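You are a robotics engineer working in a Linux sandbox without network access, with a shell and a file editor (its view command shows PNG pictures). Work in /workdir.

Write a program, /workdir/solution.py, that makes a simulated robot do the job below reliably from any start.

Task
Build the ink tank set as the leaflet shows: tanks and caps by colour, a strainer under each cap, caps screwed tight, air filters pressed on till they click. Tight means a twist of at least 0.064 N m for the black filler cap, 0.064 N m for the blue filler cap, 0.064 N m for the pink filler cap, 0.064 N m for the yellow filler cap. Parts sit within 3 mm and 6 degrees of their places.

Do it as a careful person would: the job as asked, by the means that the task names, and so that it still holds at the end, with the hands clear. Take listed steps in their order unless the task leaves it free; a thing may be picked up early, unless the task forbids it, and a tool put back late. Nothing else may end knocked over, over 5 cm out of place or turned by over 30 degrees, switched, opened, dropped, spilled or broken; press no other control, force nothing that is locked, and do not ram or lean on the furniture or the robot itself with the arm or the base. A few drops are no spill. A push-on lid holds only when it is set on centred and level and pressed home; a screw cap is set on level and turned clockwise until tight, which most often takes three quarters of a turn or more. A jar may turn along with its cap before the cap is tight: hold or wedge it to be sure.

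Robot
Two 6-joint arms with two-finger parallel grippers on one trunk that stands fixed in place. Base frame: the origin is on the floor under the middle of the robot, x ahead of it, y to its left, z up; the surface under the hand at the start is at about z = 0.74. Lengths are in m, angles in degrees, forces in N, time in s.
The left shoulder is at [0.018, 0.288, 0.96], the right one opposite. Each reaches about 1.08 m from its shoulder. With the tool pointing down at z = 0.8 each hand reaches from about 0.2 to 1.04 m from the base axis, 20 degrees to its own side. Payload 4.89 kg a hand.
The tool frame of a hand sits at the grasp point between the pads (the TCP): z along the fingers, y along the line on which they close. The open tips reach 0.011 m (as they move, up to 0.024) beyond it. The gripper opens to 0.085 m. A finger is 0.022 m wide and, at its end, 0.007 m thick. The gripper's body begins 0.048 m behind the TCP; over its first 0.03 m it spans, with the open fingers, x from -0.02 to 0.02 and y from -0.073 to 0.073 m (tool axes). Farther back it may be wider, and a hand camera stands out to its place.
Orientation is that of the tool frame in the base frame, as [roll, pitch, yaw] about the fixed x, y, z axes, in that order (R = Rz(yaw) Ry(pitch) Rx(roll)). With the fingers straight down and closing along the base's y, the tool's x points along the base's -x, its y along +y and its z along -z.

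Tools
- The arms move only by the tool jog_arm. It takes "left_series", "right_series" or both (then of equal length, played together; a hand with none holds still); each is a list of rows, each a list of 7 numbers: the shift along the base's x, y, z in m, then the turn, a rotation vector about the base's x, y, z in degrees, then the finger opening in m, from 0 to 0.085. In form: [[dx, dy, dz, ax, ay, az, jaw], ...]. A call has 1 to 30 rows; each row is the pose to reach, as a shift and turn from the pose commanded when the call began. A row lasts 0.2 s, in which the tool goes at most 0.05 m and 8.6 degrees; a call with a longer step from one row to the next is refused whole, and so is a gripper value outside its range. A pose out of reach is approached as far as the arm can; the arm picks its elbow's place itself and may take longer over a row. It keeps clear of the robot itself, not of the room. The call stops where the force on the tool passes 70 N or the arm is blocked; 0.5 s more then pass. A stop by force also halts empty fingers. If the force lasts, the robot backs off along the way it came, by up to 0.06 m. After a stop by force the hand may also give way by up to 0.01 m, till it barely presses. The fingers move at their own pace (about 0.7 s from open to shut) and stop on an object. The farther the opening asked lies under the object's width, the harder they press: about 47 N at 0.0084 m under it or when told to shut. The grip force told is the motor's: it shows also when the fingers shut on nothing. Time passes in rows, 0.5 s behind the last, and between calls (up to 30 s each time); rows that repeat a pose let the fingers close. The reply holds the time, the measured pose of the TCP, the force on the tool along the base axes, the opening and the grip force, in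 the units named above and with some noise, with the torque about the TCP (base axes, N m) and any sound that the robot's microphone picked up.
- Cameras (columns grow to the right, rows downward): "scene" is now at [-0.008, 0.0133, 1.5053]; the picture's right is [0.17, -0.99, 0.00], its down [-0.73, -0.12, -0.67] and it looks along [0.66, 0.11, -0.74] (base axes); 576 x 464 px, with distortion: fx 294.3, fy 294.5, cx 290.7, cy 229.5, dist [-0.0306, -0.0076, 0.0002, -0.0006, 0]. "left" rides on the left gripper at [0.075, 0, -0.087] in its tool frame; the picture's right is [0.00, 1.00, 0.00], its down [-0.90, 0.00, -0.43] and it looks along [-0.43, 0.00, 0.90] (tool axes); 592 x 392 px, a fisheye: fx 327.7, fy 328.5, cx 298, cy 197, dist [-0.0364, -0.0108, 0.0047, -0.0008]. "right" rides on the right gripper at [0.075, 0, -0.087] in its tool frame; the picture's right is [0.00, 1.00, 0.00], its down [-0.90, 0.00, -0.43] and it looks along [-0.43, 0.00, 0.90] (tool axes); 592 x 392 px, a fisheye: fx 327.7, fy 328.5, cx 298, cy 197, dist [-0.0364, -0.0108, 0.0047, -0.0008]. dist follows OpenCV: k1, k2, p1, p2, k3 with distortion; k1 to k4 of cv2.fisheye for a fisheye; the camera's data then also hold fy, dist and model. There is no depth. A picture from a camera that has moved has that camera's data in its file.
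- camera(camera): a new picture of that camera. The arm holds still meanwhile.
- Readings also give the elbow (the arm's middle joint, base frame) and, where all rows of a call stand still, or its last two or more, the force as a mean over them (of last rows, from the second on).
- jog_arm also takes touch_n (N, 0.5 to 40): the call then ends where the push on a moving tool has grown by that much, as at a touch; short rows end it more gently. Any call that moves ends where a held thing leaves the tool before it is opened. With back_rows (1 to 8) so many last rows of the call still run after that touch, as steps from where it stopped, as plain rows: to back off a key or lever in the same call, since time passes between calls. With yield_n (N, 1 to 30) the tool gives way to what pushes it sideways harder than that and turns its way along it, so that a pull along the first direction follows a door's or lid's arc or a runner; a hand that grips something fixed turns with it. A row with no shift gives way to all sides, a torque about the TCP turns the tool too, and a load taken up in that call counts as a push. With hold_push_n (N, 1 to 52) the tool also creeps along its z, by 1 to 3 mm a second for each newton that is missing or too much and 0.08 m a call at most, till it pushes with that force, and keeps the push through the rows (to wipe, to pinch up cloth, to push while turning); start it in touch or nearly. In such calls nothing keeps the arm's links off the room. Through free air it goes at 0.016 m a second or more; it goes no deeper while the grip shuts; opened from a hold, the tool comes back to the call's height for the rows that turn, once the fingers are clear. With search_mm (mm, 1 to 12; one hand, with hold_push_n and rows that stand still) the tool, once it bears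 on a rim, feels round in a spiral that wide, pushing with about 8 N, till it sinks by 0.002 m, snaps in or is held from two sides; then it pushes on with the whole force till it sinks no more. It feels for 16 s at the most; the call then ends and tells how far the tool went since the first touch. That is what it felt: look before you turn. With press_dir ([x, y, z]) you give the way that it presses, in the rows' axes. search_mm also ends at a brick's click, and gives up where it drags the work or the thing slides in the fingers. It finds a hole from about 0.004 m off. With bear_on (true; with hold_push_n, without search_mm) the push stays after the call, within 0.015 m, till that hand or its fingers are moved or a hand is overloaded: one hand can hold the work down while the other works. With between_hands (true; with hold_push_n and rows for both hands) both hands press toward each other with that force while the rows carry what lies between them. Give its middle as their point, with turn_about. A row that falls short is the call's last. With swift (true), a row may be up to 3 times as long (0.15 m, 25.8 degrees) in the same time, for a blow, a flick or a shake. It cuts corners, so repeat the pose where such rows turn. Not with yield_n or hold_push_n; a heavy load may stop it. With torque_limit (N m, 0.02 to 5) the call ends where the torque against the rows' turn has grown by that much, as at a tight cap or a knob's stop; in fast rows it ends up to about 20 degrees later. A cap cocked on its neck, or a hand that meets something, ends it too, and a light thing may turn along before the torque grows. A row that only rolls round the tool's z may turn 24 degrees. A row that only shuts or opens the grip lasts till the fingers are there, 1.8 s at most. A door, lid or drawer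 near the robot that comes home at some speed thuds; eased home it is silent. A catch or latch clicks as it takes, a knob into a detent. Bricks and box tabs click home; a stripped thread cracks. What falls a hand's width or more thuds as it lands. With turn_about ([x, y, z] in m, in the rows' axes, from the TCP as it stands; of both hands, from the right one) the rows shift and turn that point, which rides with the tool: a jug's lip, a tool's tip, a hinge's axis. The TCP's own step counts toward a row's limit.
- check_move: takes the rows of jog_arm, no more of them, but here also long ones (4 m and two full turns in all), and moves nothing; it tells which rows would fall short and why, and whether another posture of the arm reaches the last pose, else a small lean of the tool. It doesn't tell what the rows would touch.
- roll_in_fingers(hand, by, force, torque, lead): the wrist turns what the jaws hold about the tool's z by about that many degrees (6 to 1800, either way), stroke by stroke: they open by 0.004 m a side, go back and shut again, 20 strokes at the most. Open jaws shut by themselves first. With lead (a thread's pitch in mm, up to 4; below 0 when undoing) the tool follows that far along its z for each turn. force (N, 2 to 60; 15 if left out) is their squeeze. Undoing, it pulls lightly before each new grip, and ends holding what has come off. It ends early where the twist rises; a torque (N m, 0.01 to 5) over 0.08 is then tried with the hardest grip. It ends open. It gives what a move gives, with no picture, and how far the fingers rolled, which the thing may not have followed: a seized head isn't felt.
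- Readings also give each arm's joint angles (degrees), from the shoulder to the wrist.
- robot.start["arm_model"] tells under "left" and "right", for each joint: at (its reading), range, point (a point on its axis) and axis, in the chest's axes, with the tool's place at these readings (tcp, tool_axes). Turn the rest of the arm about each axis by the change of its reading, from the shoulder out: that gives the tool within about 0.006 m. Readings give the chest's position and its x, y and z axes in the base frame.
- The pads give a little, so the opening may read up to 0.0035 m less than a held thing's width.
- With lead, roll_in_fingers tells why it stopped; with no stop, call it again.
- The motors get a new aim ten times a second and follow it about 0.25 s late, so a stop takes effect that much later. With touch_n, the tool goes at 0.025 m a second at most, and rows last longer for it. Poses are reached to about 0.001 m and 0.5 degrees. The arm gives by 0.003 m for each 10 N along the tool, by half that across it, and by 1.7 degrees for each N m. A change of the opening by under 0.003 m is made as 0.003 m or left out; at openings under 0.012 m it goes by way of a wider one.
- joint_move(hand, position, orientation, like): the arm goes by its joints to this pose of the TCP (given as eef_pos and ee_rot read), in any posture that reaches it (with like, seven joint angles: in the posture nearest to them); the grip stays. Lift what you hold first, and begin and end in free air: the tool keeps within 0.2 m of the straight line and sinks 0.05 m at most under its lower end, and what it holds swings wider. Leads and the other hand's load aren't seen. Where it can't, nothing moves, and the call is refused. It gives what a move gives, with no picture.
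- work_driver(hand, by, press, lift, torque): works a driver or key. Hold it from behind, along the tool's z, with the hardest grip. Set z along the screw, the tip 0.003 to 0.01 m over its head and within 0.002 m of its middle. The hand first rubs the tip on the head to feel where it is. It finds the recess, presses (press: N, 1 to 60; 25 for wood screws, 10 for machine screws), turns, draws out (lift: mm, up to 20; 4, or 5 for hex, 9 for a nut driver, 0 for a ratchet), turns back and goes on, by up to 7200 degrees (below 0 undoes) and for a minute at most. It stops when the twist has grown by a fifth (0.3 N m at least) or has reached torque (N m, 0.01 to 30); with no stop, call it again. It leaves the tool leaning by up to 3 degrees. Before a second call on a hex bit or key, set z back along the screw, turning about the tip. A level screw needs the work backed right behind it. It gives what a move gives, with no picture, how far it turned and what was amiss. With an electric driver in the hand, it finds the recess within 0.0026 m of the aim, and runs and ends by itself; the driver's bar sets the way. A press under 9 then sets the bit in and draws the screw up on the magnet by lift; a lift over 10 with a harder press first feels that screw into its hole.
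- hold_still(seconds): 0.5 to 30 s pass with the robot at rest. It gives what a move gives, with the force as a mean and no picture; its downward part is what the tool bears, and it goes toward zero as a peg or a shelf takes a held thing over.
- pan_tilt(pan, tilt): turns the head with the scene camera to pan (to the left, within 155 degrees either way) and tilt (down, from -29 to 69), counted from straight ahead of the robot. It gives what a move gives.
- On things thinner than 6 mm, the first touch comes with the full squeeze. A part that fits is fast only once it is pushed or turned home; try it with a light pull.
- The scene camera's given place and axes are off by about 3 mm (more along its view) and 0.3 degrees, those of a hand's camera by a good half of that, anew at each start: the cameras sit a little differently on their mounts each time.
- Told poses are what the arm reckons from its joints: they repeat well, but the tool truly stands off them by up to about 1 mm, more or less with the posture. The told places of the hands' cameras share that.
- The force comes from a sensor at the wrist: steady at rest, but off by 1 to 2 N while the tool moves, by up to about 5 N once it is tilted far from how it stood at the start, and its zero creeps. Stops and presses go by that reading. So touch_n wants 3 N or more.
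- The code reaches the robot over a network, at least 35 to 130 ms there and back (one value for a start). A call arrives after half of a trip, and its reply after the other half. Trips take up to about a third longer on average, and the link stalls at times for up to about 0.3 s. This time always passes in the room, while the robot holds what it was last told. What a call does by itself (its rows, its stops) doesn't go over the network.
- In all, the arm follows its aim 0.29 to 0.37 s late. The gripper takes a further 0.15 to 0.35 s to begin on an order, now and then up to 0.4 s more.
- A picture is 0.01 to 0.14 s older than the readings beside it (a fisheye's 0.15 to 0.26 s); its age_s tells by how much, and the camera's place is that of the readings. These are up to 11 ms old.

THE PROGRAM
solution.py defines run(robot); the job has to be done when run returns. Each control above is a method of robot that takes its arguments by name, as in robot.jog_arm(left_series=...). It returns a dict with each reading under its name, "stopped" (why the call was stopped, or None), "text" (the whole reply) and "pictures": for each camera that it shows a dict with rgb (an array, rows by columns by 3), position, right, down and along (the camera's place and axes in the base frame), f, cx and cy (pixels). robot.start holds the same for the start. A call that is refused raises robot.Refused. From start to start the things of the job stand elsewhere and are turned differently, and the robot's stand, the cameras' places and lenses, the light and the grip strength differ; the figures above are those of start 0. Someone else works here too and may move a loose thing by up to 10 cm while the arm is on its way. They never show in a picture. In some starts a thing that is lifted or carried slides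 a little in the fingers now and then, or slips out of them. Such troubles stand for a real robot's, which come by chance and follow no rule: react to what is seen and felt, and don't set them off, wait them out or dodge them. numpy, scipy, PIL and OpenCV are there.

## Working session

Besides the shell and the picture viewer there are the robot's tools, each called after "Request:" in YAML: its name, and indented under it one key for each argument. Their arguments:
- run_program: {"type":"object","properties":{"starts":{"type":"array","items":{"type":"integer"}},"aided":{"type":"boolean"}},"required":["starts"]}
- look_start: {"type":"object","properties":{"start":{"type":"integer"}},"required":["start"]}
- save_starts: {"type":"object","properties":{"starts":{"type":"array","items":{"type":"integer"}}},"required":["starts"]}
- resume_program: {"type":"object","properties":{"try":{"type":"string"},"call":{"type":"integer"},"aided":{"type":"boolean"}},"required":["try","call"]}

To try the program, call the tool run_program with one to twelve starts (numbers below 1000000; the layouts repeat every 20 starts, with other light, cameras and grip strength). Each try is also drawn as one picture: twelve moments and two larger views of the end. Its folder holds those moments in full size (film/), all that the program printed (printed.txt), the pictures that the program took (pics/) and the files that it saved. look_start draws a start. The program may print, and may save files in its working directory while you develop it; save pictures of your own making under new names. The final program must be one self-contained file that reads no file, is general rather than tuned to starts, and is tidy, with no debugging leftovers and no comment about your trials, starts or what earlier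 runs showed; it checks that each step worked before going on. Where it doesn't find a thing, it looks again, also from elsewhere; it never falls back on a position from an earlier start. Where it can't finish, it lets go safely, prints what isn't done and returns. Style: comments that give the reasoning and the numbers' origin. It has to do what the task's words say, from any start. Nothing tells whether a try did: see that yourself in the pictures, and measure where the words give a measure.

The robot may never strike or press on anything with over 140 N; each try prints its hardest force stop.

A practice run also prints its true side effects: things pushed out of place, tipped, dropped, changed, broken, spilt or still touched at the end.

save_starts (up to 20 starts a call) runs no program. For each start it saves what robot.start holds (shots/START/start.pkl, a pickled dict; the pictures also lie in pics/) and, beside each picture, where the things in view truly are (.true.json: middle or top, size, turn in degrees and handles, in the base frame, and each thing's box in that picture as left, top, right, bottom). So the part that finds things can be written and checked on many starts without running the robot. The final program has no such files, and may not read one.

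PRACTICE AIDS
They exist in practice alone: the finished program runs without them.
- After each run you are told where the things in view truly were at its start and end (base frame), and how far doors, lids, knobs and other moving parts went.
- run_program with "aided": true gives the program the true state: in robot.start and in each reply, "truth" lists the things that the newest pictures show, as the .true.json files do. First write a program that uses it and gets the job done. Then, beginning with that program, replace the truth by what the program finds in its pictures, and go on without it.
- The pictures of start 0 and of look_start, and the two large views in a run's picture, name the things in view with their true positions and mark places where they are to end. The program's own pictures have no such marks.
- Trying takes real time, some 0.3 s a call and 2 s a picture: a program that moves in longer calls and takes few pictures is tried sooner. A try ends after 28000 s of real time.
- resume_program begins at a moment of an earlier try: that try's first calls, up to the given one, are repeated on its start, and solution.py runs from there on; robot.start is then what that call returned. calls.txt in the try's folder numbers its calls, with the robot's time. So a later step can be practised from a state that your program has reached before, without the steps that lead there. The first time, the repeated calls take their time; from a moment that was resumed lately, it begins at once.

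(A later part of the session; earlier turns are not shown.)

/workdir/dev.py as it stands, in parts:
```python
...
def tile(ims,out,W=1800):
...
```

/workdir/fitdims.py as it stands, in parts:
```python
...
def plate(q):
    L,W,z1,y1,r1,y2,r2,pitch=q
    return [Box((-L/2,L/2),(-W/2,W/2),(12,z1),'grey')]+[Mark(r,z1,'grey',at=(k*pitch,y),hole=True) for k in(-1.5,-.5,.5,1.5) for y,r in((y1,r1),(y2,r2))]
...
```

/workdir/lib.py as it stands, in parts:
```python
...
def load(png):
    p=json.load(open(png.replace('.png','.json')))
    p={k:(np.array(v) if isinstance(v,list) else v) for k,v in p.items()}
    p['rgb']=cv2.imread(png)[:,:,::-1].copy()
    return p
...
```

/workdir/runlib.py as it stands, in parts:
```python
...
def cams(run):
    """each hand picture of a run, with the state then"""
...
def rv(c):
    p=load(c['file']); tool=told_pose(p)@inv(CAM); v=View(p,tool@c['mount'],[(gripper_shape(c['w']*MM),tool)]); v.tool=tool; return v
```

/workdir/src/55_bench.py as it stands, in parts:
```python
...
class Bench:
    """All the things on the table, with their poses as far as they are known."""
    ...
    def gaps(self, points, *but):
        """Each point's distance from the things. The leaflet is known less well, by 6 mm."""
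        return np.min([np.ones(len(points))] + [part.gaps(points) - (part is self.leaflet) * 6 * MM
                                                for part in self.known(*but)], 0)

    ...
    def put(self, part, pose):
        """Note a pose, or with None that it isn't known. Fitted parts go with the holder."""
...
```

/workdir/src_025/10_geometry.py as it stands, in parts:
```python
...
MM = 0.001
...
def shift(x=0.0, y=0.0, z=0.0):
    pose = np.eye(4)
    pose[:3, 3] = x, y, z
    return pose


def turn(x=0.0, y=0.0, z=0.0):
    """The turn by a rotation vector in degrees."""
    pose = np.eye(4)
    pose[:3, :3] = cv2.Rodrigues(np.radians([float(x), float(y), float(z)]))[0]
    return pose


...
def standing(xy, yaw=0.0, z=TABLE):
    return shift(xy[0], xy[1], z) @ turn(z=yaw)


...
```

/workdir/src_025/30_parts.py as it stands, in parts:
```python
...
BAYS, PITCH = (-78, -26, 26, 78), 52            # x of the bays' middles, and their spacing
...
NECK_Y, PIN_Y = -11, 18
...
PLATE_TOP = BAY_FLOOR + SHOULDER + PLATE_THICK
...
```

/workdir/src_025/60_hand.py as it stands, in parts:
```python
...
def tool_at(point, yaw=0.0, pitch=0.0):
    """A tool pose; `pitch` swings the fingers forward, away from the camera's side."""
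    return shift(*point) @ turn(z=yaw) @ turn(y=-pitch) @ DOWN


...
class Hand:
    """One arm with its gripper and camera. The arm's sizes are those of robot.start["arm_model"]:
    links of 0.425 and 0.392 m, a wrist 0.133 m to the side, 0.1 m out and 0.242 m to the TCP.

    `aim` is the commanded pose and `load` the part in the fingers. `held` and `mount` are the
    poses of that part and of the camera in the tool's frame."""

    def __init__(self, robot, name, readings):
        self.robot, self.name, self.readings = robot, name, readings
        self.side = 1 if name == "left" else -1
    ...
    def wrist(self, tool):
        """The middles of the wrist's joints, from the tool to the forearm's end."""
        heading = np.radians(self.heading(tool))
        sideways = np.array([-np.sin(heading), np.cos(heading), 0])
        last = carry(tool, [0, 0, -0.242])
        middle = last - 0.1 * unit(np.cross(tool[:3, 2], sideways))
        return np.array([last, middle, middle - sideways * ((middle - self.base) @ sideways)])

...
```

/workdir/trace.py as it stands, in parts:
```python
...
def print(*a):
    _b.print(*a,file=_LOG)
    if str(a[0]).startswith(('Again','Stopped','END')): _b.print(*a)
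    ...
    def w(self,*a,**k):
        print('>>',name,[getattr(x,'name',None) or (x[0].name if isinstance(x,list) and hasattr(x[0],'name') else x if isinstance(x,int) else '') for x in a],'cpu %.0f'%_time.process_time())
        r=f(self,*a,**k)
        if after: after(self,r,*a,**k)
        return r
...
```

View /workdir/runs/026_start21/film.png

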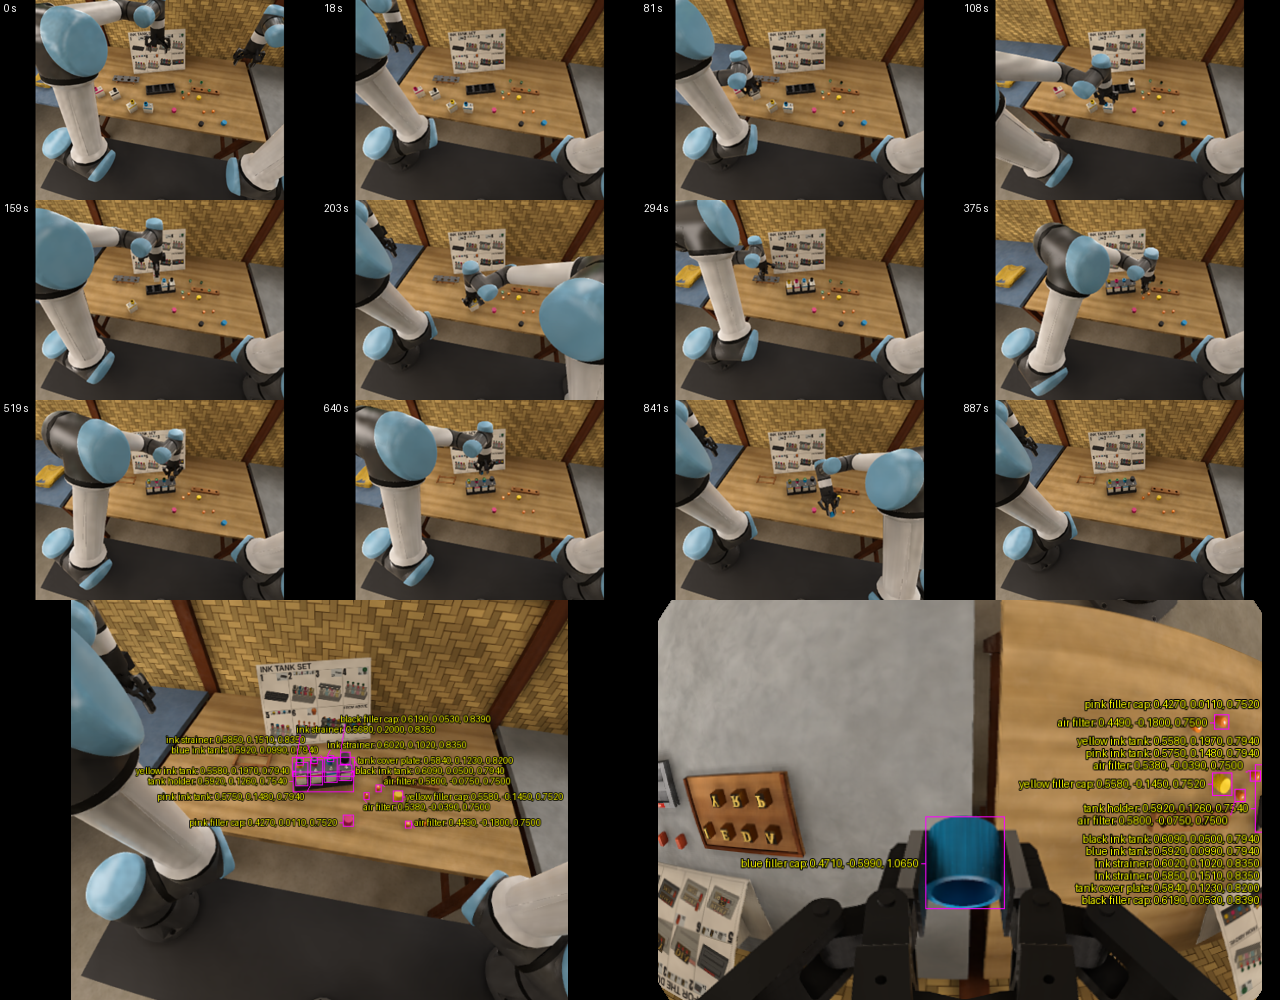

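```bash
cd /workdir; sed -n 545,752p runs/026_start21/printed.txt | grep -v '^    fit' | cut -c1-210
```

```text
>> insert ['left', 'blue cap', '', 1] cpu 70
  #303 r922 t638 l _follow<travel<view_set n7  -> (619.3 112.8 898.7) y18.1 l0.2 F[ 1.1 -0.5  0.2] Tz0.030 w28.8/22.3 g38 
INJECT ('cap', 3, 'carry', 0.7985343961701785) blue cap (618.6 112.5 863.9) y18.1 l0.2
  #304 r924 t640 l _follow<travel<view_set n3  -> (619.3 112.8 898.7) y18.1 l0.2 F[ 1.2 -0.1  0.4] Tz0.030 w36.7/36.8 g0 ['heard: thud']
  #305 r926 t642 l _follow<travel<view_set n3  -> (619.3 112.8 898.8) y18.1 l0.2 F[ 1.  -0.3  0.3] Tz0.020 w22.0/22.3 g0 
Again, since the blue cap slipped out of the fingers
>> free_hands [] cpu 70
  #306 r927 t643 l _follow<set_jaw<let_go n3  -> (619.0 113.5 898.7) y18.1 l0.2 F[ 1.1 -0.3  0.2] Tz0.030 w34.0/34.0 g0 
  #307 r928 t644 l _follow<rise<free_hands n1  -> (619.1 113.5 898.7) y18.1 l0.2 F[ 1.5 -0.6  0.3] Tz0.030 w34.0/34.0 g0 
>> inspect ['left', 'blue cap', ''] cpu 70
  #308 r929 t646 l _follow<travel<view_set n4  -> (621.8 113.7 891.7) y18.1 l0.2 F[ 1.2 -0.5  0.5] Tz0.040 w34.0/34.0 g0 
  #309 l cam look<look<view_set r929
    seen False
>> find ['blue cap'] cpu 71
  #310 r932 t650 l _follow<travel<find n8  -> (618.4 112.4 1000.1) y-16.9 l15.1 F[0.4 0.2 0.2] Tz0.060 w85.1/85.0 g0 
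  #311 l cam look<look<find r933
>> locate [''] cpu 71
    at blue cap (754.8 154.8 764.6) y-0.0 l180.0
>> relocate ['blue cap'] cpu 72
>> push_clear ['blue cap'] cpu 74
  #312 r954 t664 l _follow<travel<push_clear n17  -> (761.1 120.1 932.6) y-139.8 l24.8 F[2.8 0.1 0.6] Tz0.140 w0.0/0.0 g39 
  #313 r960 t671 l _follow<travel<push_clear n30 {'touch_n': 6} -> (760.6 119.9 783.3) y-139.7 l24.8 F[ 2.9 -0.7  1.3] Tz0.180 w0.0/0.0 g39 
  #314 r962 t673 l _follow<travel<push_clear n4 {'touch_n': 6} -> (760.5 119.8 768.7) y-140.2 l24.9 F[ 3.2 -0.5  1.4] Tz0.160 w0.0/0.0 g39 
  #315 r968 t679 l _follow<push_clear<relocate n25 {'touch_n': 6} -> (696.0 196.6 768.8) y-140.3 l24.9 F[ 3.5 -0.5  1.1] Tz0.170 w0.0/0.0 g39 
  #316 r969 t680 l _follow<push_clear<relocate n1  -> (698.6 193.9 773.2) y-140.2 l24.8 F[ 2.6 -0.5  0.3] Tz0.150 w0.0/0.0 g39 
  #317 r971 t681 l _follow<rise<push_clear n5  -> (698.6 193.5 894.2) y-140.3 l24.8 F[ 3.  -0.8  1. ] Tz0.180 w0.0/0.0 g39 
>> find ['blue cap'] cpu 80
  #318 r975 t687 l _follow<travel<find n20  -> (690.6 231.7 999.9) y-4.8 l15.2 F[ 0.5 -0.4  0.3] Tz0.010 w85.1/85.0 g0 
  #319 l cam look<look<find r976
>> locate [''] cpu 80
    at blue cap (741.8 196.5 764.6) y-0.0 l180.0
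>> relocate ['blue cap'] cpu 83
>> push_clear ['blue cap'] cpu 85
  #320 r997 t702 l _follow<travel<push_clear n13  -> (470.3 600.0 1079.7) y-0.0 l0.2 F[ 1.2 -0.3 -0.3] Tz0.020 w85.1/85.0 g0 
  #321 r1003 t709 r _follow<travel<push_clear n26  -> (724.1 230.5 953.3) y170.1 l40.1 F[-0.5  0.9 -1.8] Tz-0.080 w0.0/0.0 g33 
  #322 r1009 t716 r _follow<travel<push_clear n30 {'touch_n': 6} -> (724.3 230.3 806.8) y170.2 l40.0 F[-0.1  0.5 -1. ] Tz-0.040 w0.0/0.0 g33 
  #323 r1013 t718 r _follow<travel<push_clear n9 {'touch_n': 6} -> (724.9 230.9 770.3) y170.2 l40.2 F[-0.1  0.7 -1.6] Tz-0.060 w0.0/0.0 g33 ['the right forearm leant on something, up to 11 N']
  #324 r1034 t723 r _follow<push_clear<relocate n21 {'touch_n': 6} -> (712.6 164.3 769.7) y169.2 l39.3 F[-0.3  0.1 -1.6] Tz-0.010 w0.0/0.0 g33 ['the right forearm leant on something, up to 29 N', 'stopped in ro
  #325 r1036 t724 r _follow<push_clear<relocate n1  -> (712.8 168.9 773.7) y169.3 l39.4 F[ 0.   0.3 -1.8] Tz-0.030 w0.0/0.0 g33 
  #326 r1038 t726 r _follow<rise<push_clear n5  -> (712.7 168.7 893.0) y169.3 l39.4 F[ 0.1  0.6 -1.9] Tz-0.070 w0.0/0.0 g33 
>> find ['blue cap'] cpu 92
  #327 r1043 t731 r _follow<travel<find n24  -> (469.7 -600.6 1079.8) y-0.2 l0.3 F[ 0.4  0.  -0.2] Tz0.010 w0.0/0.0 g33 
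  #328 r1048 t736 l _follow<travel<find n18  -> (730.3 130.1 1000.2) y-13.1 l15.1 F[-0.3 -0.2  0.8] Tz0.020 w85.1/85.0 g0 
  #329 l cam look<look<find r1048
>> locate [''] cpu 92
    at blue cap (751.1 159.7 764.6) y-0.0 l180.0
>> relocate ['blue cap'] cpu 94
>> push_clear ['blue cap'] cpu 97
  #330 r1071 t751 l _follow<travel<push_clear n16  -> (470.1 600.0 1080.0) y0.1 l0.1 F[ 1.7 -0.7  0.1] Tz0.030 w85.1/85.0 g0 
  #331 r1076 t757 r _follow<travel<push_clear n25  -> (738.6 193.5 932.4) y169.7 l24.7 F[ 0.5  0.5 -1.3] Tz-0.030 w0.0/0.0 g33 
  #332 r1083 t763 r _follow<travel<push_clear n30 {'touch_n': 6} -> (738.7 192.9 783.5) y169.7 l24.8 F[ 0.6  0.3 -0.3] Tz-0.010 w0.0/0.0 g33 
  #333 r1085 t765 r _follow<travel<push_clear n4 {'touch_n': 6} -> (738.9 193.0 768.8) y169.7 l24.8 F[ 0.6 -0.1 -0.6] Tz0.010 w0.0/0.0 g33 
  #334 r1091 t769 r _follow<push_clear<relocate n18 {'touch_n': 6} -> (727.1 123.9 768.9) y169.7 l24.8 F[ 0.   0.5 -1.1] Tz-0.030 w0.0/0.0 g33 
  #335 r1092 t770 r _follow<push_clear<relocate n1  -> (727.2 128.0 772.9) y169.7 l24.8 F[ 0.5 -0.2 -0.9] Tz0.010 w0.0/0.0 g33 
  #336 r1094 t772 r _follow<rise<push_clear n5  -> (727.2 128.1 893.9) y169.8 l24.9 F[ 0.3  0.4 -1.3] Tz-0.050 w0.0/0.0 g33 
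Again, since the blue cap can't be brought into reach
>> free_hands [] cpu 103
>> find ['blue cap'] cpu 103
  #337 r1099 t778 r _follow<travel<find n23  -> (470.0 -600.0 1079.9) y-0.1 l0.3 F[ 0.  -0.6  0. ] Tz0.000 w0.0/0.0 g33 
  #338 r1103 t782 l _follow<travel<find n19  -> (739.1 90.5 999.7) y-15.6 l15.2 F[ 0.1  0.2 -0.6] Tz0.050 w85.1/85.0 g0 
  #339 l cam look<look<find r1104
>> locate [''] cpu 103
    at blue cap (761.8 123.9 764.6) y-0.0 l180.0
>> relocate ['blue cap'] cpu 105
>> pick ['blue cap', ''] cpu 108
  #340 r1116 t791 l _follow<travel<pick n17  -> (470.2 600.2 1080.1) y-0.0 l0.1 F[ 1.5 -0.8  0.2] Tz0.030 w85.1/85.0 g0 
  #341 r1122 t798 r _follow<travel<pick n24  -> (753.2 115.5 1019.1) y45.0 l39.9 F[-0.5  0.3 -0.3] Tz-0.050 w40.3/40.8 g0 
  #342 r1126 t805 r _follow<travel<pick n30 {'touch_n': 6} -> (753.7 115.4 869.7) y44.9 l40.0 F[-0.2  0.7  0.7] Tz-0.040 w40.3/40.8 g0 
  #343 r1129 t808 r _follow<travel<pick n15 {'touch_n': 6} -> (753.6 115.5 800.2) y44.9 l40.0 F[-0.2  1.1  0.7] Tz-0.060 w40.3/40.8 g0 
  #344 r cam look<pick<_pick r1130
  #345 r1131 t810 r _follow<pick<_pick n1  -> (753.6 115.5 800.3) y44.9 l40.0 F[-0.3  1.   0.6] Tz-0.060 w40.3/40.8 g0 
  #346 r1132 t812 r _follow<pick<_pick n9 {'touch_n': 5} -> (752.4 116.1 766.8) y44.9 l40.0 F[-0.5  0.8  0.5] Tz-0.070 w40.3/40.8 g0 
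  #347 r1136 t815 r _follow<set_jaw<pick n3  -> (752.3 116.0 766.7) y45.0 l40.3 F[-0.5  0.7  0.6] Tz-0.060 w27.5/22.3 g28 
  #348 r cam look<pick<_pick r1137
  #349 r1139 t816 r _follow<pick<_pick n2  -> (752.5 115.9 787.2) y45.0 l40.3 F[-0.3  0.9 -0.3] Tz-0.080 w27.5/22.3 g28 
    held (-5.7 1.2 7.6) [-144.2  -59.6   52.9] ref (-7.6 0.8 10.1) [-143.7  -60.4   56. ]
>> set_down ['right'] cpu 108
  #350 r1148 t822 r _follow<set_down<relocate n22  -> (442.9 163.6 878.2) y89.7 l50.0 F[ 0.8 -0.2 -2.4] Tz-0.090 w27.5/22.3 g28 
  #351 r cam look<look<set_down r1149
    SLIDE blue cap (-5.7 1.2 7.6) [-144.2  -59.6   52.9] -> (-10.2 0.9 15.0) [-144.7  -59.    49.9]
  #352 r1163 t829 r _follow<set_down<relocate n26  -> (418.9 213.6 948.0) y-85.4 l51.3 F[-0.2  0.4  1.8] Tz0.000 w27.5/22.3 g28 
  #353 r cam look<look<set_down r1164
  #354 r1174 t836 r _follow<set_down<relocate n23  -> (695.0 -47.3 982.7) y-115.2 l51.2 F[-1.   1.3  0.8] Tz-0.150 w27.5/22.3 g29 
  #355 r cam look<look<set_down r1175
  #356 r1184 t841 r _follow<set_down<relocate n22  -> (392.0 -88.3 824.9) y27.3 l51.4 F[ 1.1  0.2 -0.1] Tz-0.050 w27.5/22.3 g28 
  #357 r cam look<look<set_down r1185
  #358 r1194 t847 r _follow<set_down<relocate n21  -> (491.0 52.1 853.7) y167.2 l51.3 F[-0.6  1.3 -2.4] Tz-0.140 w27.5/22.3 g28 
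  #359 r cam look<look<set_down r1195
Again, since there is no free spot for the blue cap
>> free_hands [] cpu 112
>> set_down ['right'] cpu 112
  #360 r1201 t851 r _follow<set_down<free_hands n13  -> (443.1 166.2 836.6) y89.5 l51.5 F[ 0.5  0.6 -2.4] Tz-0.060 w27.5/22.3 g29 
  #361 r cam look<look<set_down r1202
    SLIDE blue cap (-10.2 0.9 15.0) [-144.7  -59.    49.9] -> (-12.3 0.9 18.6) [-144.9  -58.7   48.4]
  #362 r1214 t859 r _follow<set_down<free_hands n28  -> (419.3 212.1 976.4) y-84.5 l52.0 F[-0.4  0.7  2.1] Tz-0.020 w27.5/22.3 g28 
  #363 r cam look<look<set_down r1215
  #364 r1226 t866 r _follow<set_down<free_hands n24  -> (694.5 -48.8 985.1) y-114.5 l52.1 F[-0.8  0.9  0.7] Tz-0.110 w27.5/22.3 g29 
  #365 r cam look<look<set_down r1227
  #366 r1234 t871 r _follow<set_down<free_hands n21  -> (393.4 -87.0 827.6) y28.0 l51.8 F[ 0.5 -0.3  0. ] Tz-0.060 w27.5/22.3 g28 
  #367 r cam look<look<set_down r1235
    SLIDE blue cap (-12.3 0.9 18.6) [-144.9  -58.7   48.4] -> (-7.2 1.4 11.3) [-153.9  -61.8   23.8]
  #368 r1244 t877 r _follow<set_down<free_hands n22  -> (489.8 26.9 909.8) y144.9 l67.6 F[-0.3  1.5 -3.6] Tz-0.160 w27.5/22.3 g28 ["right hand out of reach, approached as far as the arm can: row 18 (row 18: the
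  #369 r1245 t878 r _follow<set_down<free_hands n5  -> (489.9 26.7 909.6) y144.9 l67.5 F[-0.2  1.5 -3.4] Tz-0.180 w27.5/22.3 g28 ["right hand out of reach, approached as far as the arm can: row 1 (row 1: the ar
Again, since the right hand didn't get there: out of reach
>> free_hands [] cpu 117
>> set_down ['right'] cpu 117
Again, since there is no free spot for the blue cap
>> free_hands [] cpu 117
>> set_down ['right'] cpu 117
Again, since there is no free spot for the blue cap
>> free_hands [] cpu 117
>> set_down ['right'] cpu 117
Again, since there is no free spot for the blue cap
>> free_hands [] cpu 117
>> set_down ['right'] cpu 117
Again, since there is no free spot for the blue cap
Stopped: there is no free spot for the blue cap
Not done: blue cap in the blue bay
Not done: pink cap in the pink bay
Not done: yellow cap in the yellow bay
Not done: air filter in the black bay
Not done: air filter in the blue bay
Not done: air filter in the pink bay
Not done: air filter in the yellow bay
>> free_hands [] cpu 117
>> set_down ['right'] cpu 117
Again, since there is no free spot for the blue cap
>> free_hands [] cpu 117
>> set_down ['right'] cpu 117
Again, since there is no free spot for the blue cap
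>> free_hands [] cpu 117
>> set_down ['right'] cpu 117
Again, since there is no free spot for the blue cap
>> free_hands [] cpu 117
>> set_down ['right'] cpu 117
Again, since there is no free spot for the blue cap
>> free_hands [] cpu 117
>> set_down ['right'] cpu 117
Again, since there is no free spot for the blue cap
>> free_hands [] cpu 117
>> set_down ['right'] cpu 117
Again, since there is no free spot for the blue cap
>> free_hands [] cpu 117
>> set_down ['right'] cpu 117
Again, since there is no free spot for the blue cap
>> free_hands [] cpu 117
>> set_down ['right'] cpu 117
Again, since there is no free spot for the blue cap
Not done: letting go, since there is no free spot for the blue cap
```

```bash
cd /workdir; sed -n 728,800p runs/026_start27/printed.txt | cut -c1-210
```

```text
>> insert ['left', 'pink cap', '', 2] cpu 117
  #405 r1284 t856 l _follow<travel<view_set n16  -> (710.4 147.3 902.5) y-88.4 l0.1 F[0.2 0.1 0.8] Tz0.000 w28.8/22.3 g21 
INJECT ('cap', 3, 'carry', 0.9265279822291643) pink cap (710.6 146.9 867.7) y-88.4 l0.1
  #406 r1286 t858 l _follow<travel<view_set n3  -> (710.7 146.5 902.8) y-88.4 l0.1 F[0.3 0.4 1.1] Tz0.000 w37.6/36.8 g0 ['heard: thud']
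  #407 r1288 t860 l _follow<travel<view_set n3  -> (710.7 146.5 902.8) y-88.4 l0.1 F[0.3 0.1 0.9] Tz0.010 w22.5/22.3 g0 
Again, since the pink cap slipped out of the fingers
>> free_hands [] cpu 117
  #408 r1289 t861 l _follow<set_jaw<let_go n3  -> (710.7 146.5 902.8) y-88.4 l0.1 F[0. 0. 1.] Tz0.000 w34.4/34.5 g0 
  #409 r1290 t862 l _follow<rise<free_hands n1  -> (710.7 146.5 902.8) y-88.4 l0.1 F[0.1 0.3 0.9] Tz0.010 w34.4/34.5 g0 
>> inspect ['left', 'pink cap', ''] cpu 117
  #410 r1291 t864 l _follow<travel<view_set n4  -> (711.0 142.9 891.7) y-88.4 l0.1 F[0.1 0.3 0.9] Tz0.000 w34.4/34.5 g0 
  #411 l cam look<look<view_set r1293
    fit confirm<sight<view_set 0.70/921 [-0.03  0.06 -0.34 -0.13 -0.02  0.08] (684.0 173.0 739.7) y1.6 l0.1
    fit confirm<sight<view_set 0.70/921 [-0.03  0.06 -0.34 -0.13 -0.02  0.08] (684.0 173.0 739.7) y1.6 l0.1
    fit inspect 0.15/86 [-0.05 -2.    0.57  0.04 -0.01  0.  ] (710.3 160.7 826.6) y1.6 l0.0
    seen False
>> find ['pink cap'] cpu 117
  #412 r1297 t868 l _follow<travel<find n13  -> (710.4 146.0 999.7) y-12.0 l14.9 F[0.9 0.1 0.3] Tz0.010 w85.3/85.0 g0 
  #413 l cam look<look<find r1299
>> locate [''] cpu 117
    at pink cap (683.3 108.2 740.0) y-0.0 l0.0
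>> pick ['pink cap', ''] cpu 119
  #414 r1305 t874 l _follow<travel<pick n14  -> (682.9 108.1 895.1) y90.2 l0.1 F[0.3 0.6 0.6] Tz0.010 w40.7/40.8 g0 
  #415 r1309 t879 l _follow<travel<pick n21 {'touch_n': 6} -> (682.9 108.2 798.6) y90.2 l0.0 F[0.  0.5 0.8] Tz0.010 w40.7/40.8 g0 
  #416 l cam look<pick<_pick r1310
    fit confirm<sight<pick 0.42/86 [-0.65  4.65  0.01  0.    0.    0.  ] (682.6 112.8 740.0) y-0.0 l0.0
    fit confirm<sight<pick 0.42/86 [-0.66  4.64  0.01  0.    0.    0.  ] (682.6 112.8 740.0) y-0.0 l0.0
>> locate [''] cpu 119
    at pink cap None
Again, since the pink cap isn't where it was
>> free_hands [] cpu 120
  #417 r1317 t882 l _follow<set_jaw<let_go n3  -> (682.9 108.2 798.6) y89.8 l0.1 F[0.1 0.3 0.7] Tz0.010 w52.7/52.7 g0 
  #418 r1318 t884 l _follow<rise<free_hands n4  -> (683.1 108.3 889.4) y89.8 l0.1 F[0.4 0.2 0.4] Tz0.000 w52.7/52.7 g0 
>> find ['pink cap'] cpu 120
  #419 r1322 t888 l _follow<travel<find n17  -> (683.9 108.1 999.8) y-15.4 l15.2 F[0.7 0.3 0.1] Tz0.030 w85.3/85.0 g0 
  #420 l cam look<look<find r1324
>> locate [''] cpu 120
    at pink cap (684.6 107.2 740.0) y0.0 l0.0
>> pick ['pink cap', ''] cpu 121
  #421 r1330 t894 l _follow<travel<pick n15  -> (685.0 106.9 894.4) y90.0 l0.2 F[0.2 0.5 0.7] Tz0.000 w41.2/40.8 g0 
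  #422 r1333 t899 l _follow<travel<pick n21 {'touch_n': 6} -> (685.2 107.5 798.8) y89.8 l0.2 F[0.4 0.  0.9] Tz-0.010 w41.2/40.8 g0 
  #423 l cam look<pick<_pick r1334
    fit confirm<sight<pick 0.37/86 [-1.83  5.69  0.01 -0.    0.    0.  ] (682.8 112.9 740.0) y-0.0 l0.0
    fit confirm<sight<pick 0.37/86 [-1.86  5.66  0.01 -0.    0.    0.  ] (682.7 112.9 740.0) y-0.0 l0.0
>> locate [''] cpu 121
    at pink cap None
Again, since the pink cap isn't where it was
>> free_hands [] cpu 122
  #424 r1338 t902 l _follow<set_jaw<let_go n3  -> (685.3 107.4 798.9) y89.8 l0.3 F[0.4 0.6 0.7] Tz0.010 w53.1/53.2 g0 
  #425 r1340 t903 l _follow<rise<free_hands n4  -> (684.2 107.2 888.9) y89.8 l0.3 F[0.  0.4 0.7] Tz-0.010 w53.1/53.2 g0 
>> find ['pink cap'] cpu 122
  #426 r1343 t908 l _follow<travel<find n17  -> (684.5 107.2 999.5) y-15.6 l15.0 F[0.9 0.2 0.3] Tz0.000 w85.3/85.0 g0 
  #427 l cam look<look<find r1344
>> locate [''] cpu 122
    at pink cap (683.8 107.4 740.0) y0.0 l0.0
>> pick ['pink cap', ''] cpu 124
  #428 r1350 t914 l _follow<travel<pick n15  -> (683.6 107.2 894.4) y89.9 l0.1 F[0.3 0.3 0.7] Tz-0.010 w40.7/40.8 g0 
  #429 r1354 t919 l _follow<travel<pick n21 {'touch_n': 6} -> (683.6 107.5 798.6) y89.9 l0.1 F[0.3 0.2 1. ] Tz0.010 w40.3/40.8 g0 
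  #430 l cam look<pick<_pick r1355
    fit confirm<sight<pick 0.34/86 [-0.97  5.57  0.01 -0.   -0.    0.  ] (682.9 113.0 740.0) y0.0 l0.0
    fit confirm<sight<pick 0.34/86 [-0.98  5.56  0.01 -0.   -0.    0.  ] (682.8 113.0 740.0) y0.0 l0.0
>> locate [''] cpu 124
    at pink cap None
Again, since the pink cap isn't where it was
>> free_hands [] cpu 125
  #431 r1359 t922 l _follow<set_jaw<let_go n3  -> (683.7 107.5 798.7) y89.9 l0.1 F[0.4 0.5 0.7] Tz0.000 w52.5/52.3 g0 
  #432 r1360 t923 l _follow<rise<free_hands n4  -> (683.7 107.3 889.3) y89.9 l0.1 F[0.2 0.6 0.2] Tz-0.020 w52.7/52.3 g0 
>> find ['pink cap'] cpu 125
  #433 r1365 t928 l _follow<travel<find n17  -> (683.9 107.7 1000.3) y-15.7 l15.0 F[0.4 0.2 0. ] Tz0.010 w85.3/85.0 g0 
  #434 l cam look<look<find r1366
>> locate [''] cpu 125
    at pink cap (684.0 107.2 740.0) y0.0 l0.0
>> pick ['pink cap', ''] cpu 126
```

```bash
cd /workdir; export OMP_NUM_THREADS=1 OPENBLAS_NUM_THREADS=1; cat > t_x.py <<'E'
from runlib import *
C=cams('runs/026_start21'); ims=[]
for c in C:
    if c['n'] in (311,344,348,351,353,355,357,359):
        v=rv(c); im=np.clip(v.rgb,0,255).astype(np.uint8)[:,:,::-1].copy()
        t=(v.colours['table']*255).astype(np.uint8)
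        cv2.putText(im,str(c['n']),(10,30),0,1,(0,0,255),2)
        ims.append(im)
        if c['n']>350: ims.append(cv2.cvtColor(t,cv2.COLOR_GRAY2BGR))
        if c['n']==348: ims.append(im*0)
tile(ims,'v/a.png',W=2400)
E
python3 t_x.py; grep -n "at leaflet\|at tank holder\|at holder" runs/026_start21/printed.txt | head; grep -n "forearm\|leant" runs/0*/printed.txt | cut -c1-60,150-330 | head
```

```text
23:    at leaflet (771.4 168.1 740.8) y-72.0 l29.3
24:    at holder (583.3 127.0 740.0) y108.3 l0.0
runs/026_start21/printed.txt:583:  #323 r1013 t718 r _follow] Tz-0.060 w0.0/0.0 g33 ['the right forearm leant on something, up to 11 N']
runs/026_start21/printed.txt:584:  #324 r1034 t723 r _follow1.6] Tz-0.010 w0.0/0.0 g33 ['the right forearm leant on something, up to 29 N', 'stopped in row 20 (right han']
```

View /workdir/v/a.png

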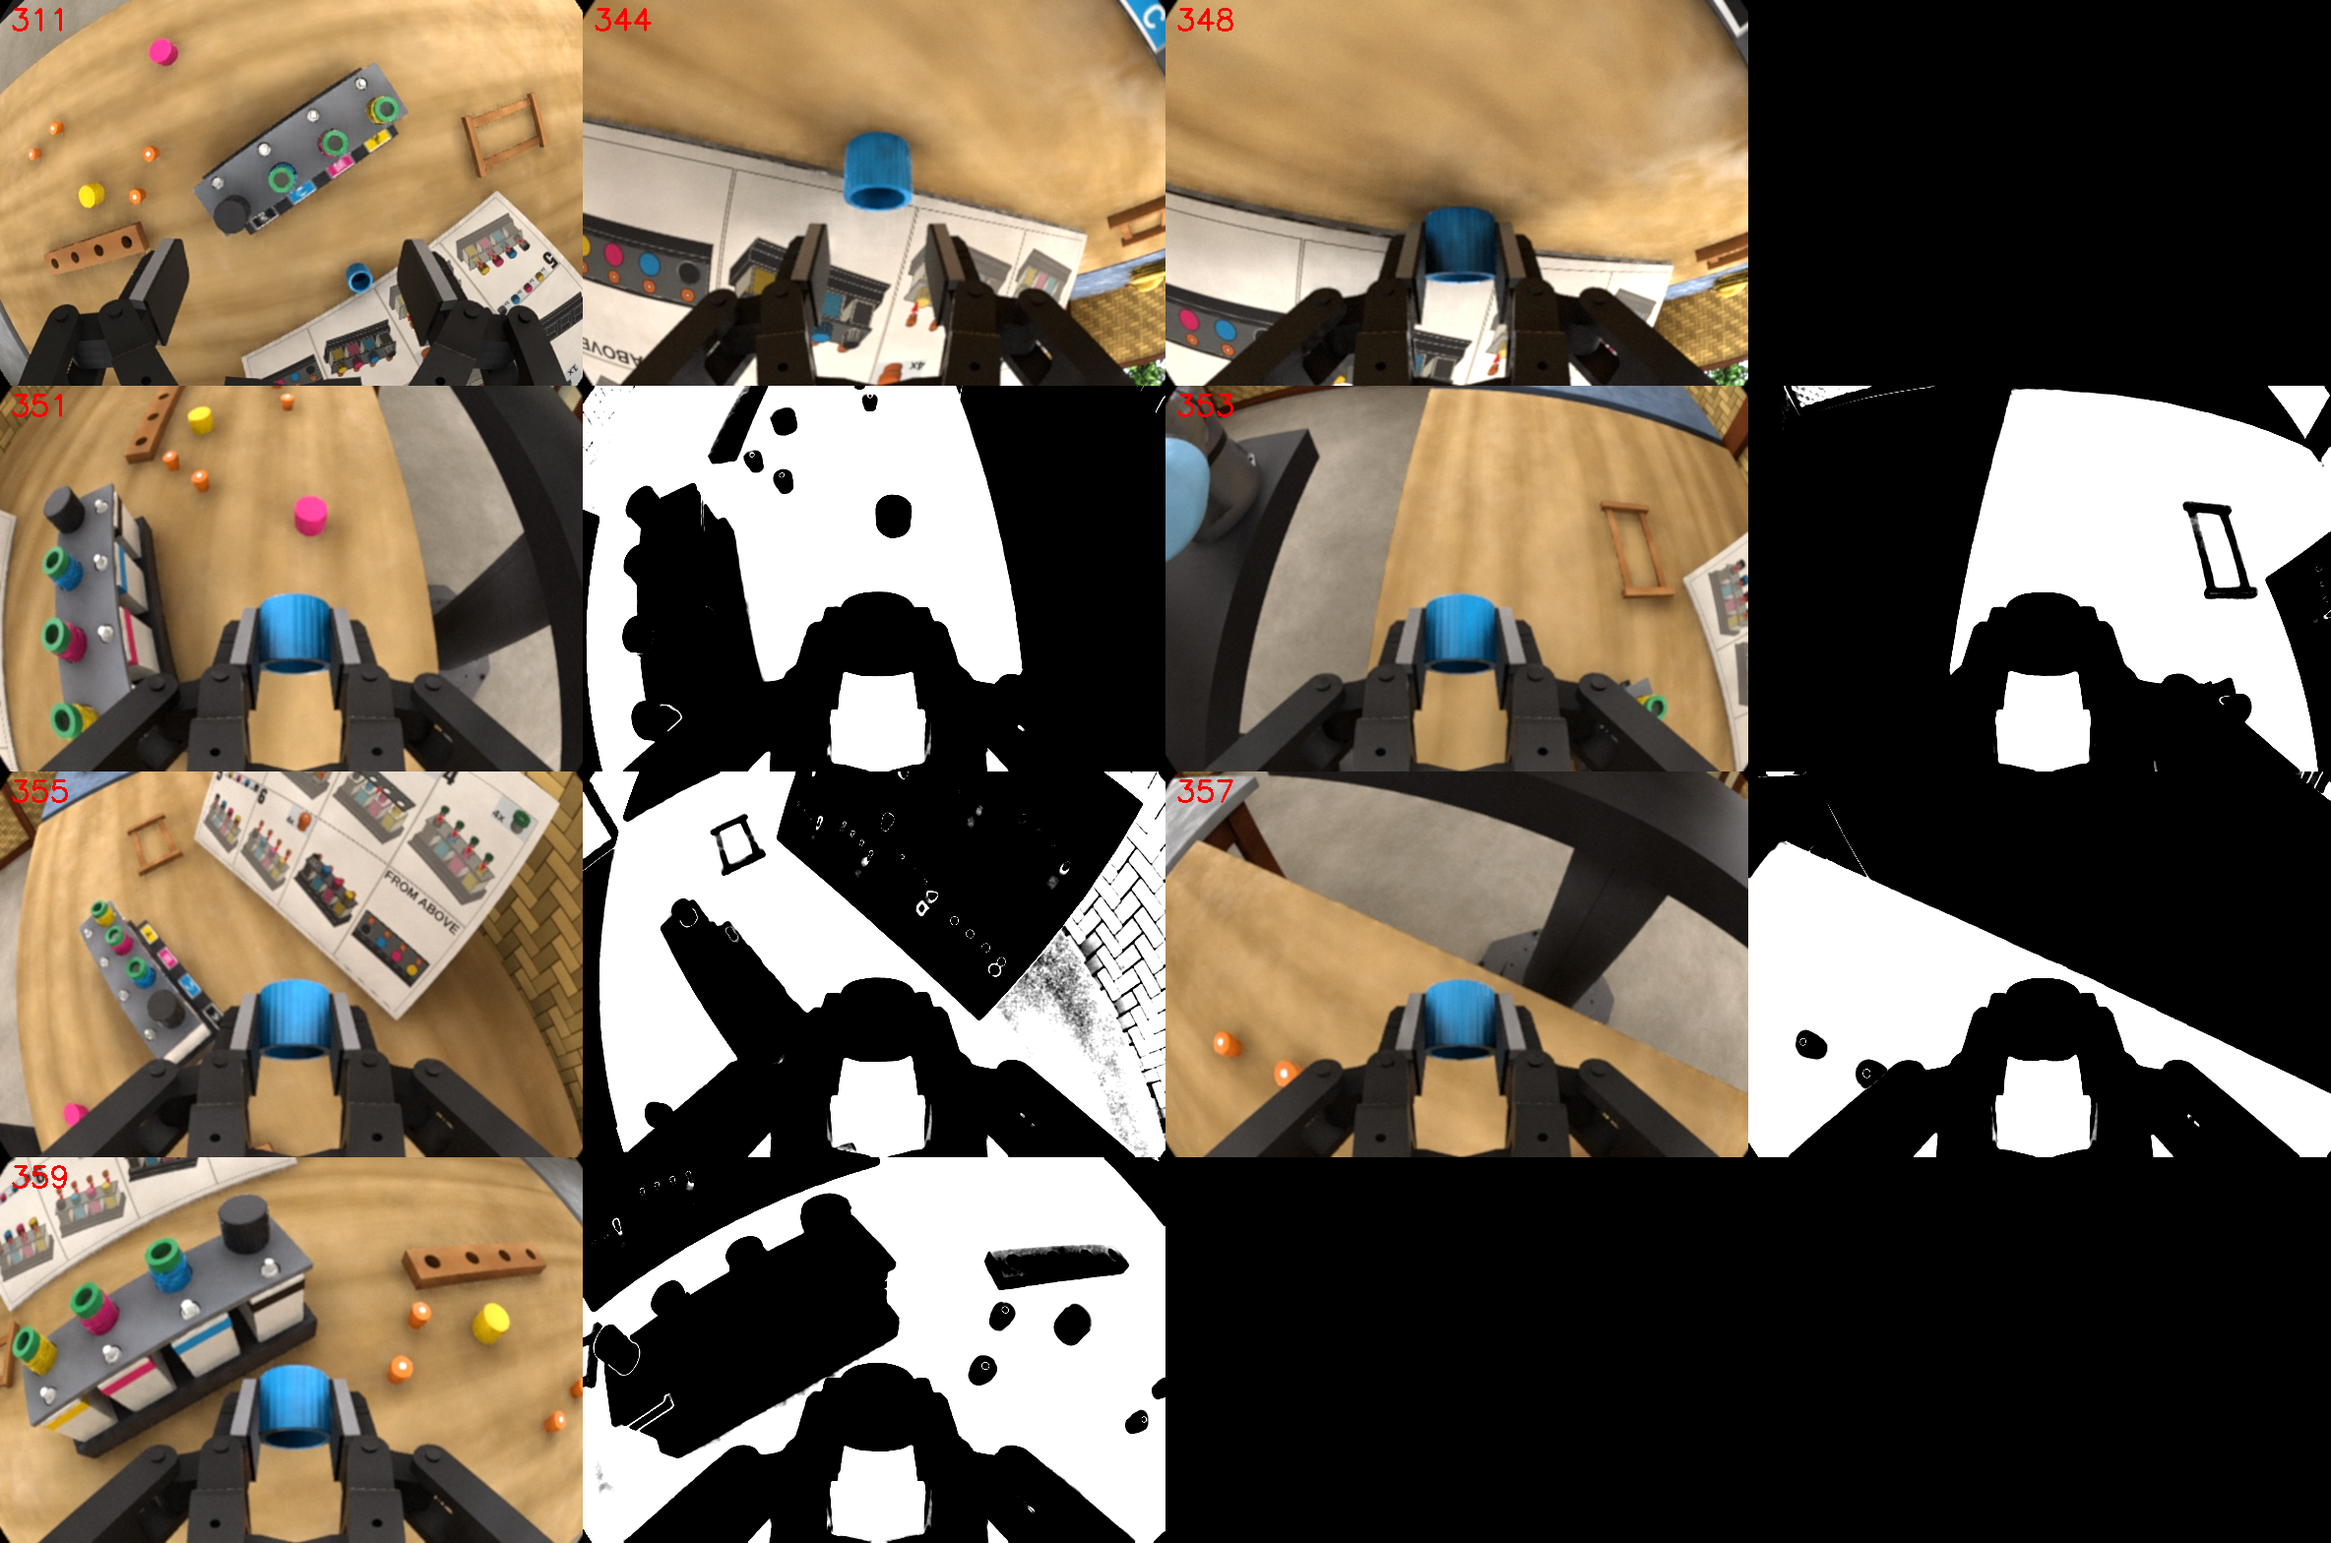

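```bash
cd /workdir; export OMP_NUM_THREADS=1 OPENBLAS_NUM_THREADS=1; sed -n 322,326p runs/026_start21/calls.txt | cut -c1-400; cat > t_x.py <<'E'
from runlib import *
import pickle
S=pickle.load(open('shots/1/start.pkl','rb'))
print(S['arm_model']['right'])
h=Hand(None,'right',dict(S))
b=Bench(); b.put(b.leaflet,standing((.7714,.1681),-72,.7408)@turn(x=-29.3))
for k,t in enumerate(b.tanks): t.seat=shift(BAYS[k]*MM,0,.008)
b.plate.seat=shift(0,0,.078)
for k,t in enumerate(b.strainers): t.seat=shift(BAYS[k]*MM,NECK_Y*MM,PLATE_TOP*MM)
b.caps[0].seat=shift(-.078,-.011,.086)
b.put(b.holder,standing((.584,.123),109))
for p in ((.7249,.2309,.7703),(.7126,.1643,.7697)):
  for pitch in (40,-40):
    t=tool_at(p,170,pitch); w=h.wrist(t); print(pitch,w*1000,b.gaps(w)*1000,b.gaps((w[1:]+w[:-1])/2)*1000)
E
python3 t_x.py
```

```text
322 709.0 s jog_arm
323 715.8 s jog_arm
324 718.4 s jog_arm
325 723.1 s jog_arm
326 724.0 s jog_arm
{'at': [-8.21, 7.31, 0.0, 99.18, 106.55, 90.17, -8.3], 'range': [[-170.0, 170.0], [-95.0, 112.0], [0.0, 0.0], [2.0, 164.0], [-66.0, 273.0], [-170.0, 170.0], [-175.0, 175.0]], 'point': [[0.06, -0.42, 0.0], [0.0797, -0.2834, 0.0], [0.0797, -0.2834, 0.0], [0.1145, -0.4208, 0.4215], [0.4866, -0.4745, 0.3102], [0.5047, -0.3488, 0.3102], [0.6037, -0.3634, 0.2103]], 'axis': [[0.0, 0.0, 1.0], [0.1428, 0.9897, 0.0], [0.0, 0.0, 0.0], [0.1428, 0.9897, 0.0], [-0.1428, -0.9897, 0.0], [-0.9897, 0.1428, -0.001], [0.0006, -0.0031, -1.0]], 'slides': [False, False, False, False, False, False, False], 'tcp': [0.6038, -0.3638, 0.0683], 'tool_axes': [[-1.0, -0.0015, -0.0005], [-0.0015, 1.0, -0.0031], [0.0006, -0.0031, -1.0]]}
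40 [[ 878.09  203.89  955.68]
 [ 805.2   161.97 1009.81]
 [ 871.5    46.68 1009.81]] [ 1.03 99.27 75.35] [50.15 87.31]
-40 [[571.71 257.91 955.68]
 [507.15 195.69 911.4 ]
 [599.45  99.93 911.4 ]] [117.66  80.99  63.4 ] [90.48 67.31]
40 [[ 865.79  137.29  955.08]
 [ 791.73   99.77 1010.82]
 [ 851.83  -18.88 1010.82]] [ 28.88 127.7  109.82] [ 78.29 118.76]
-40 [[559.41 191.31 955.08]
 [492.71 133.22 908.43]
 [580.06  32.93 908.43]] [105.74  86.53  65.08] [95.19 82.7 ]
```

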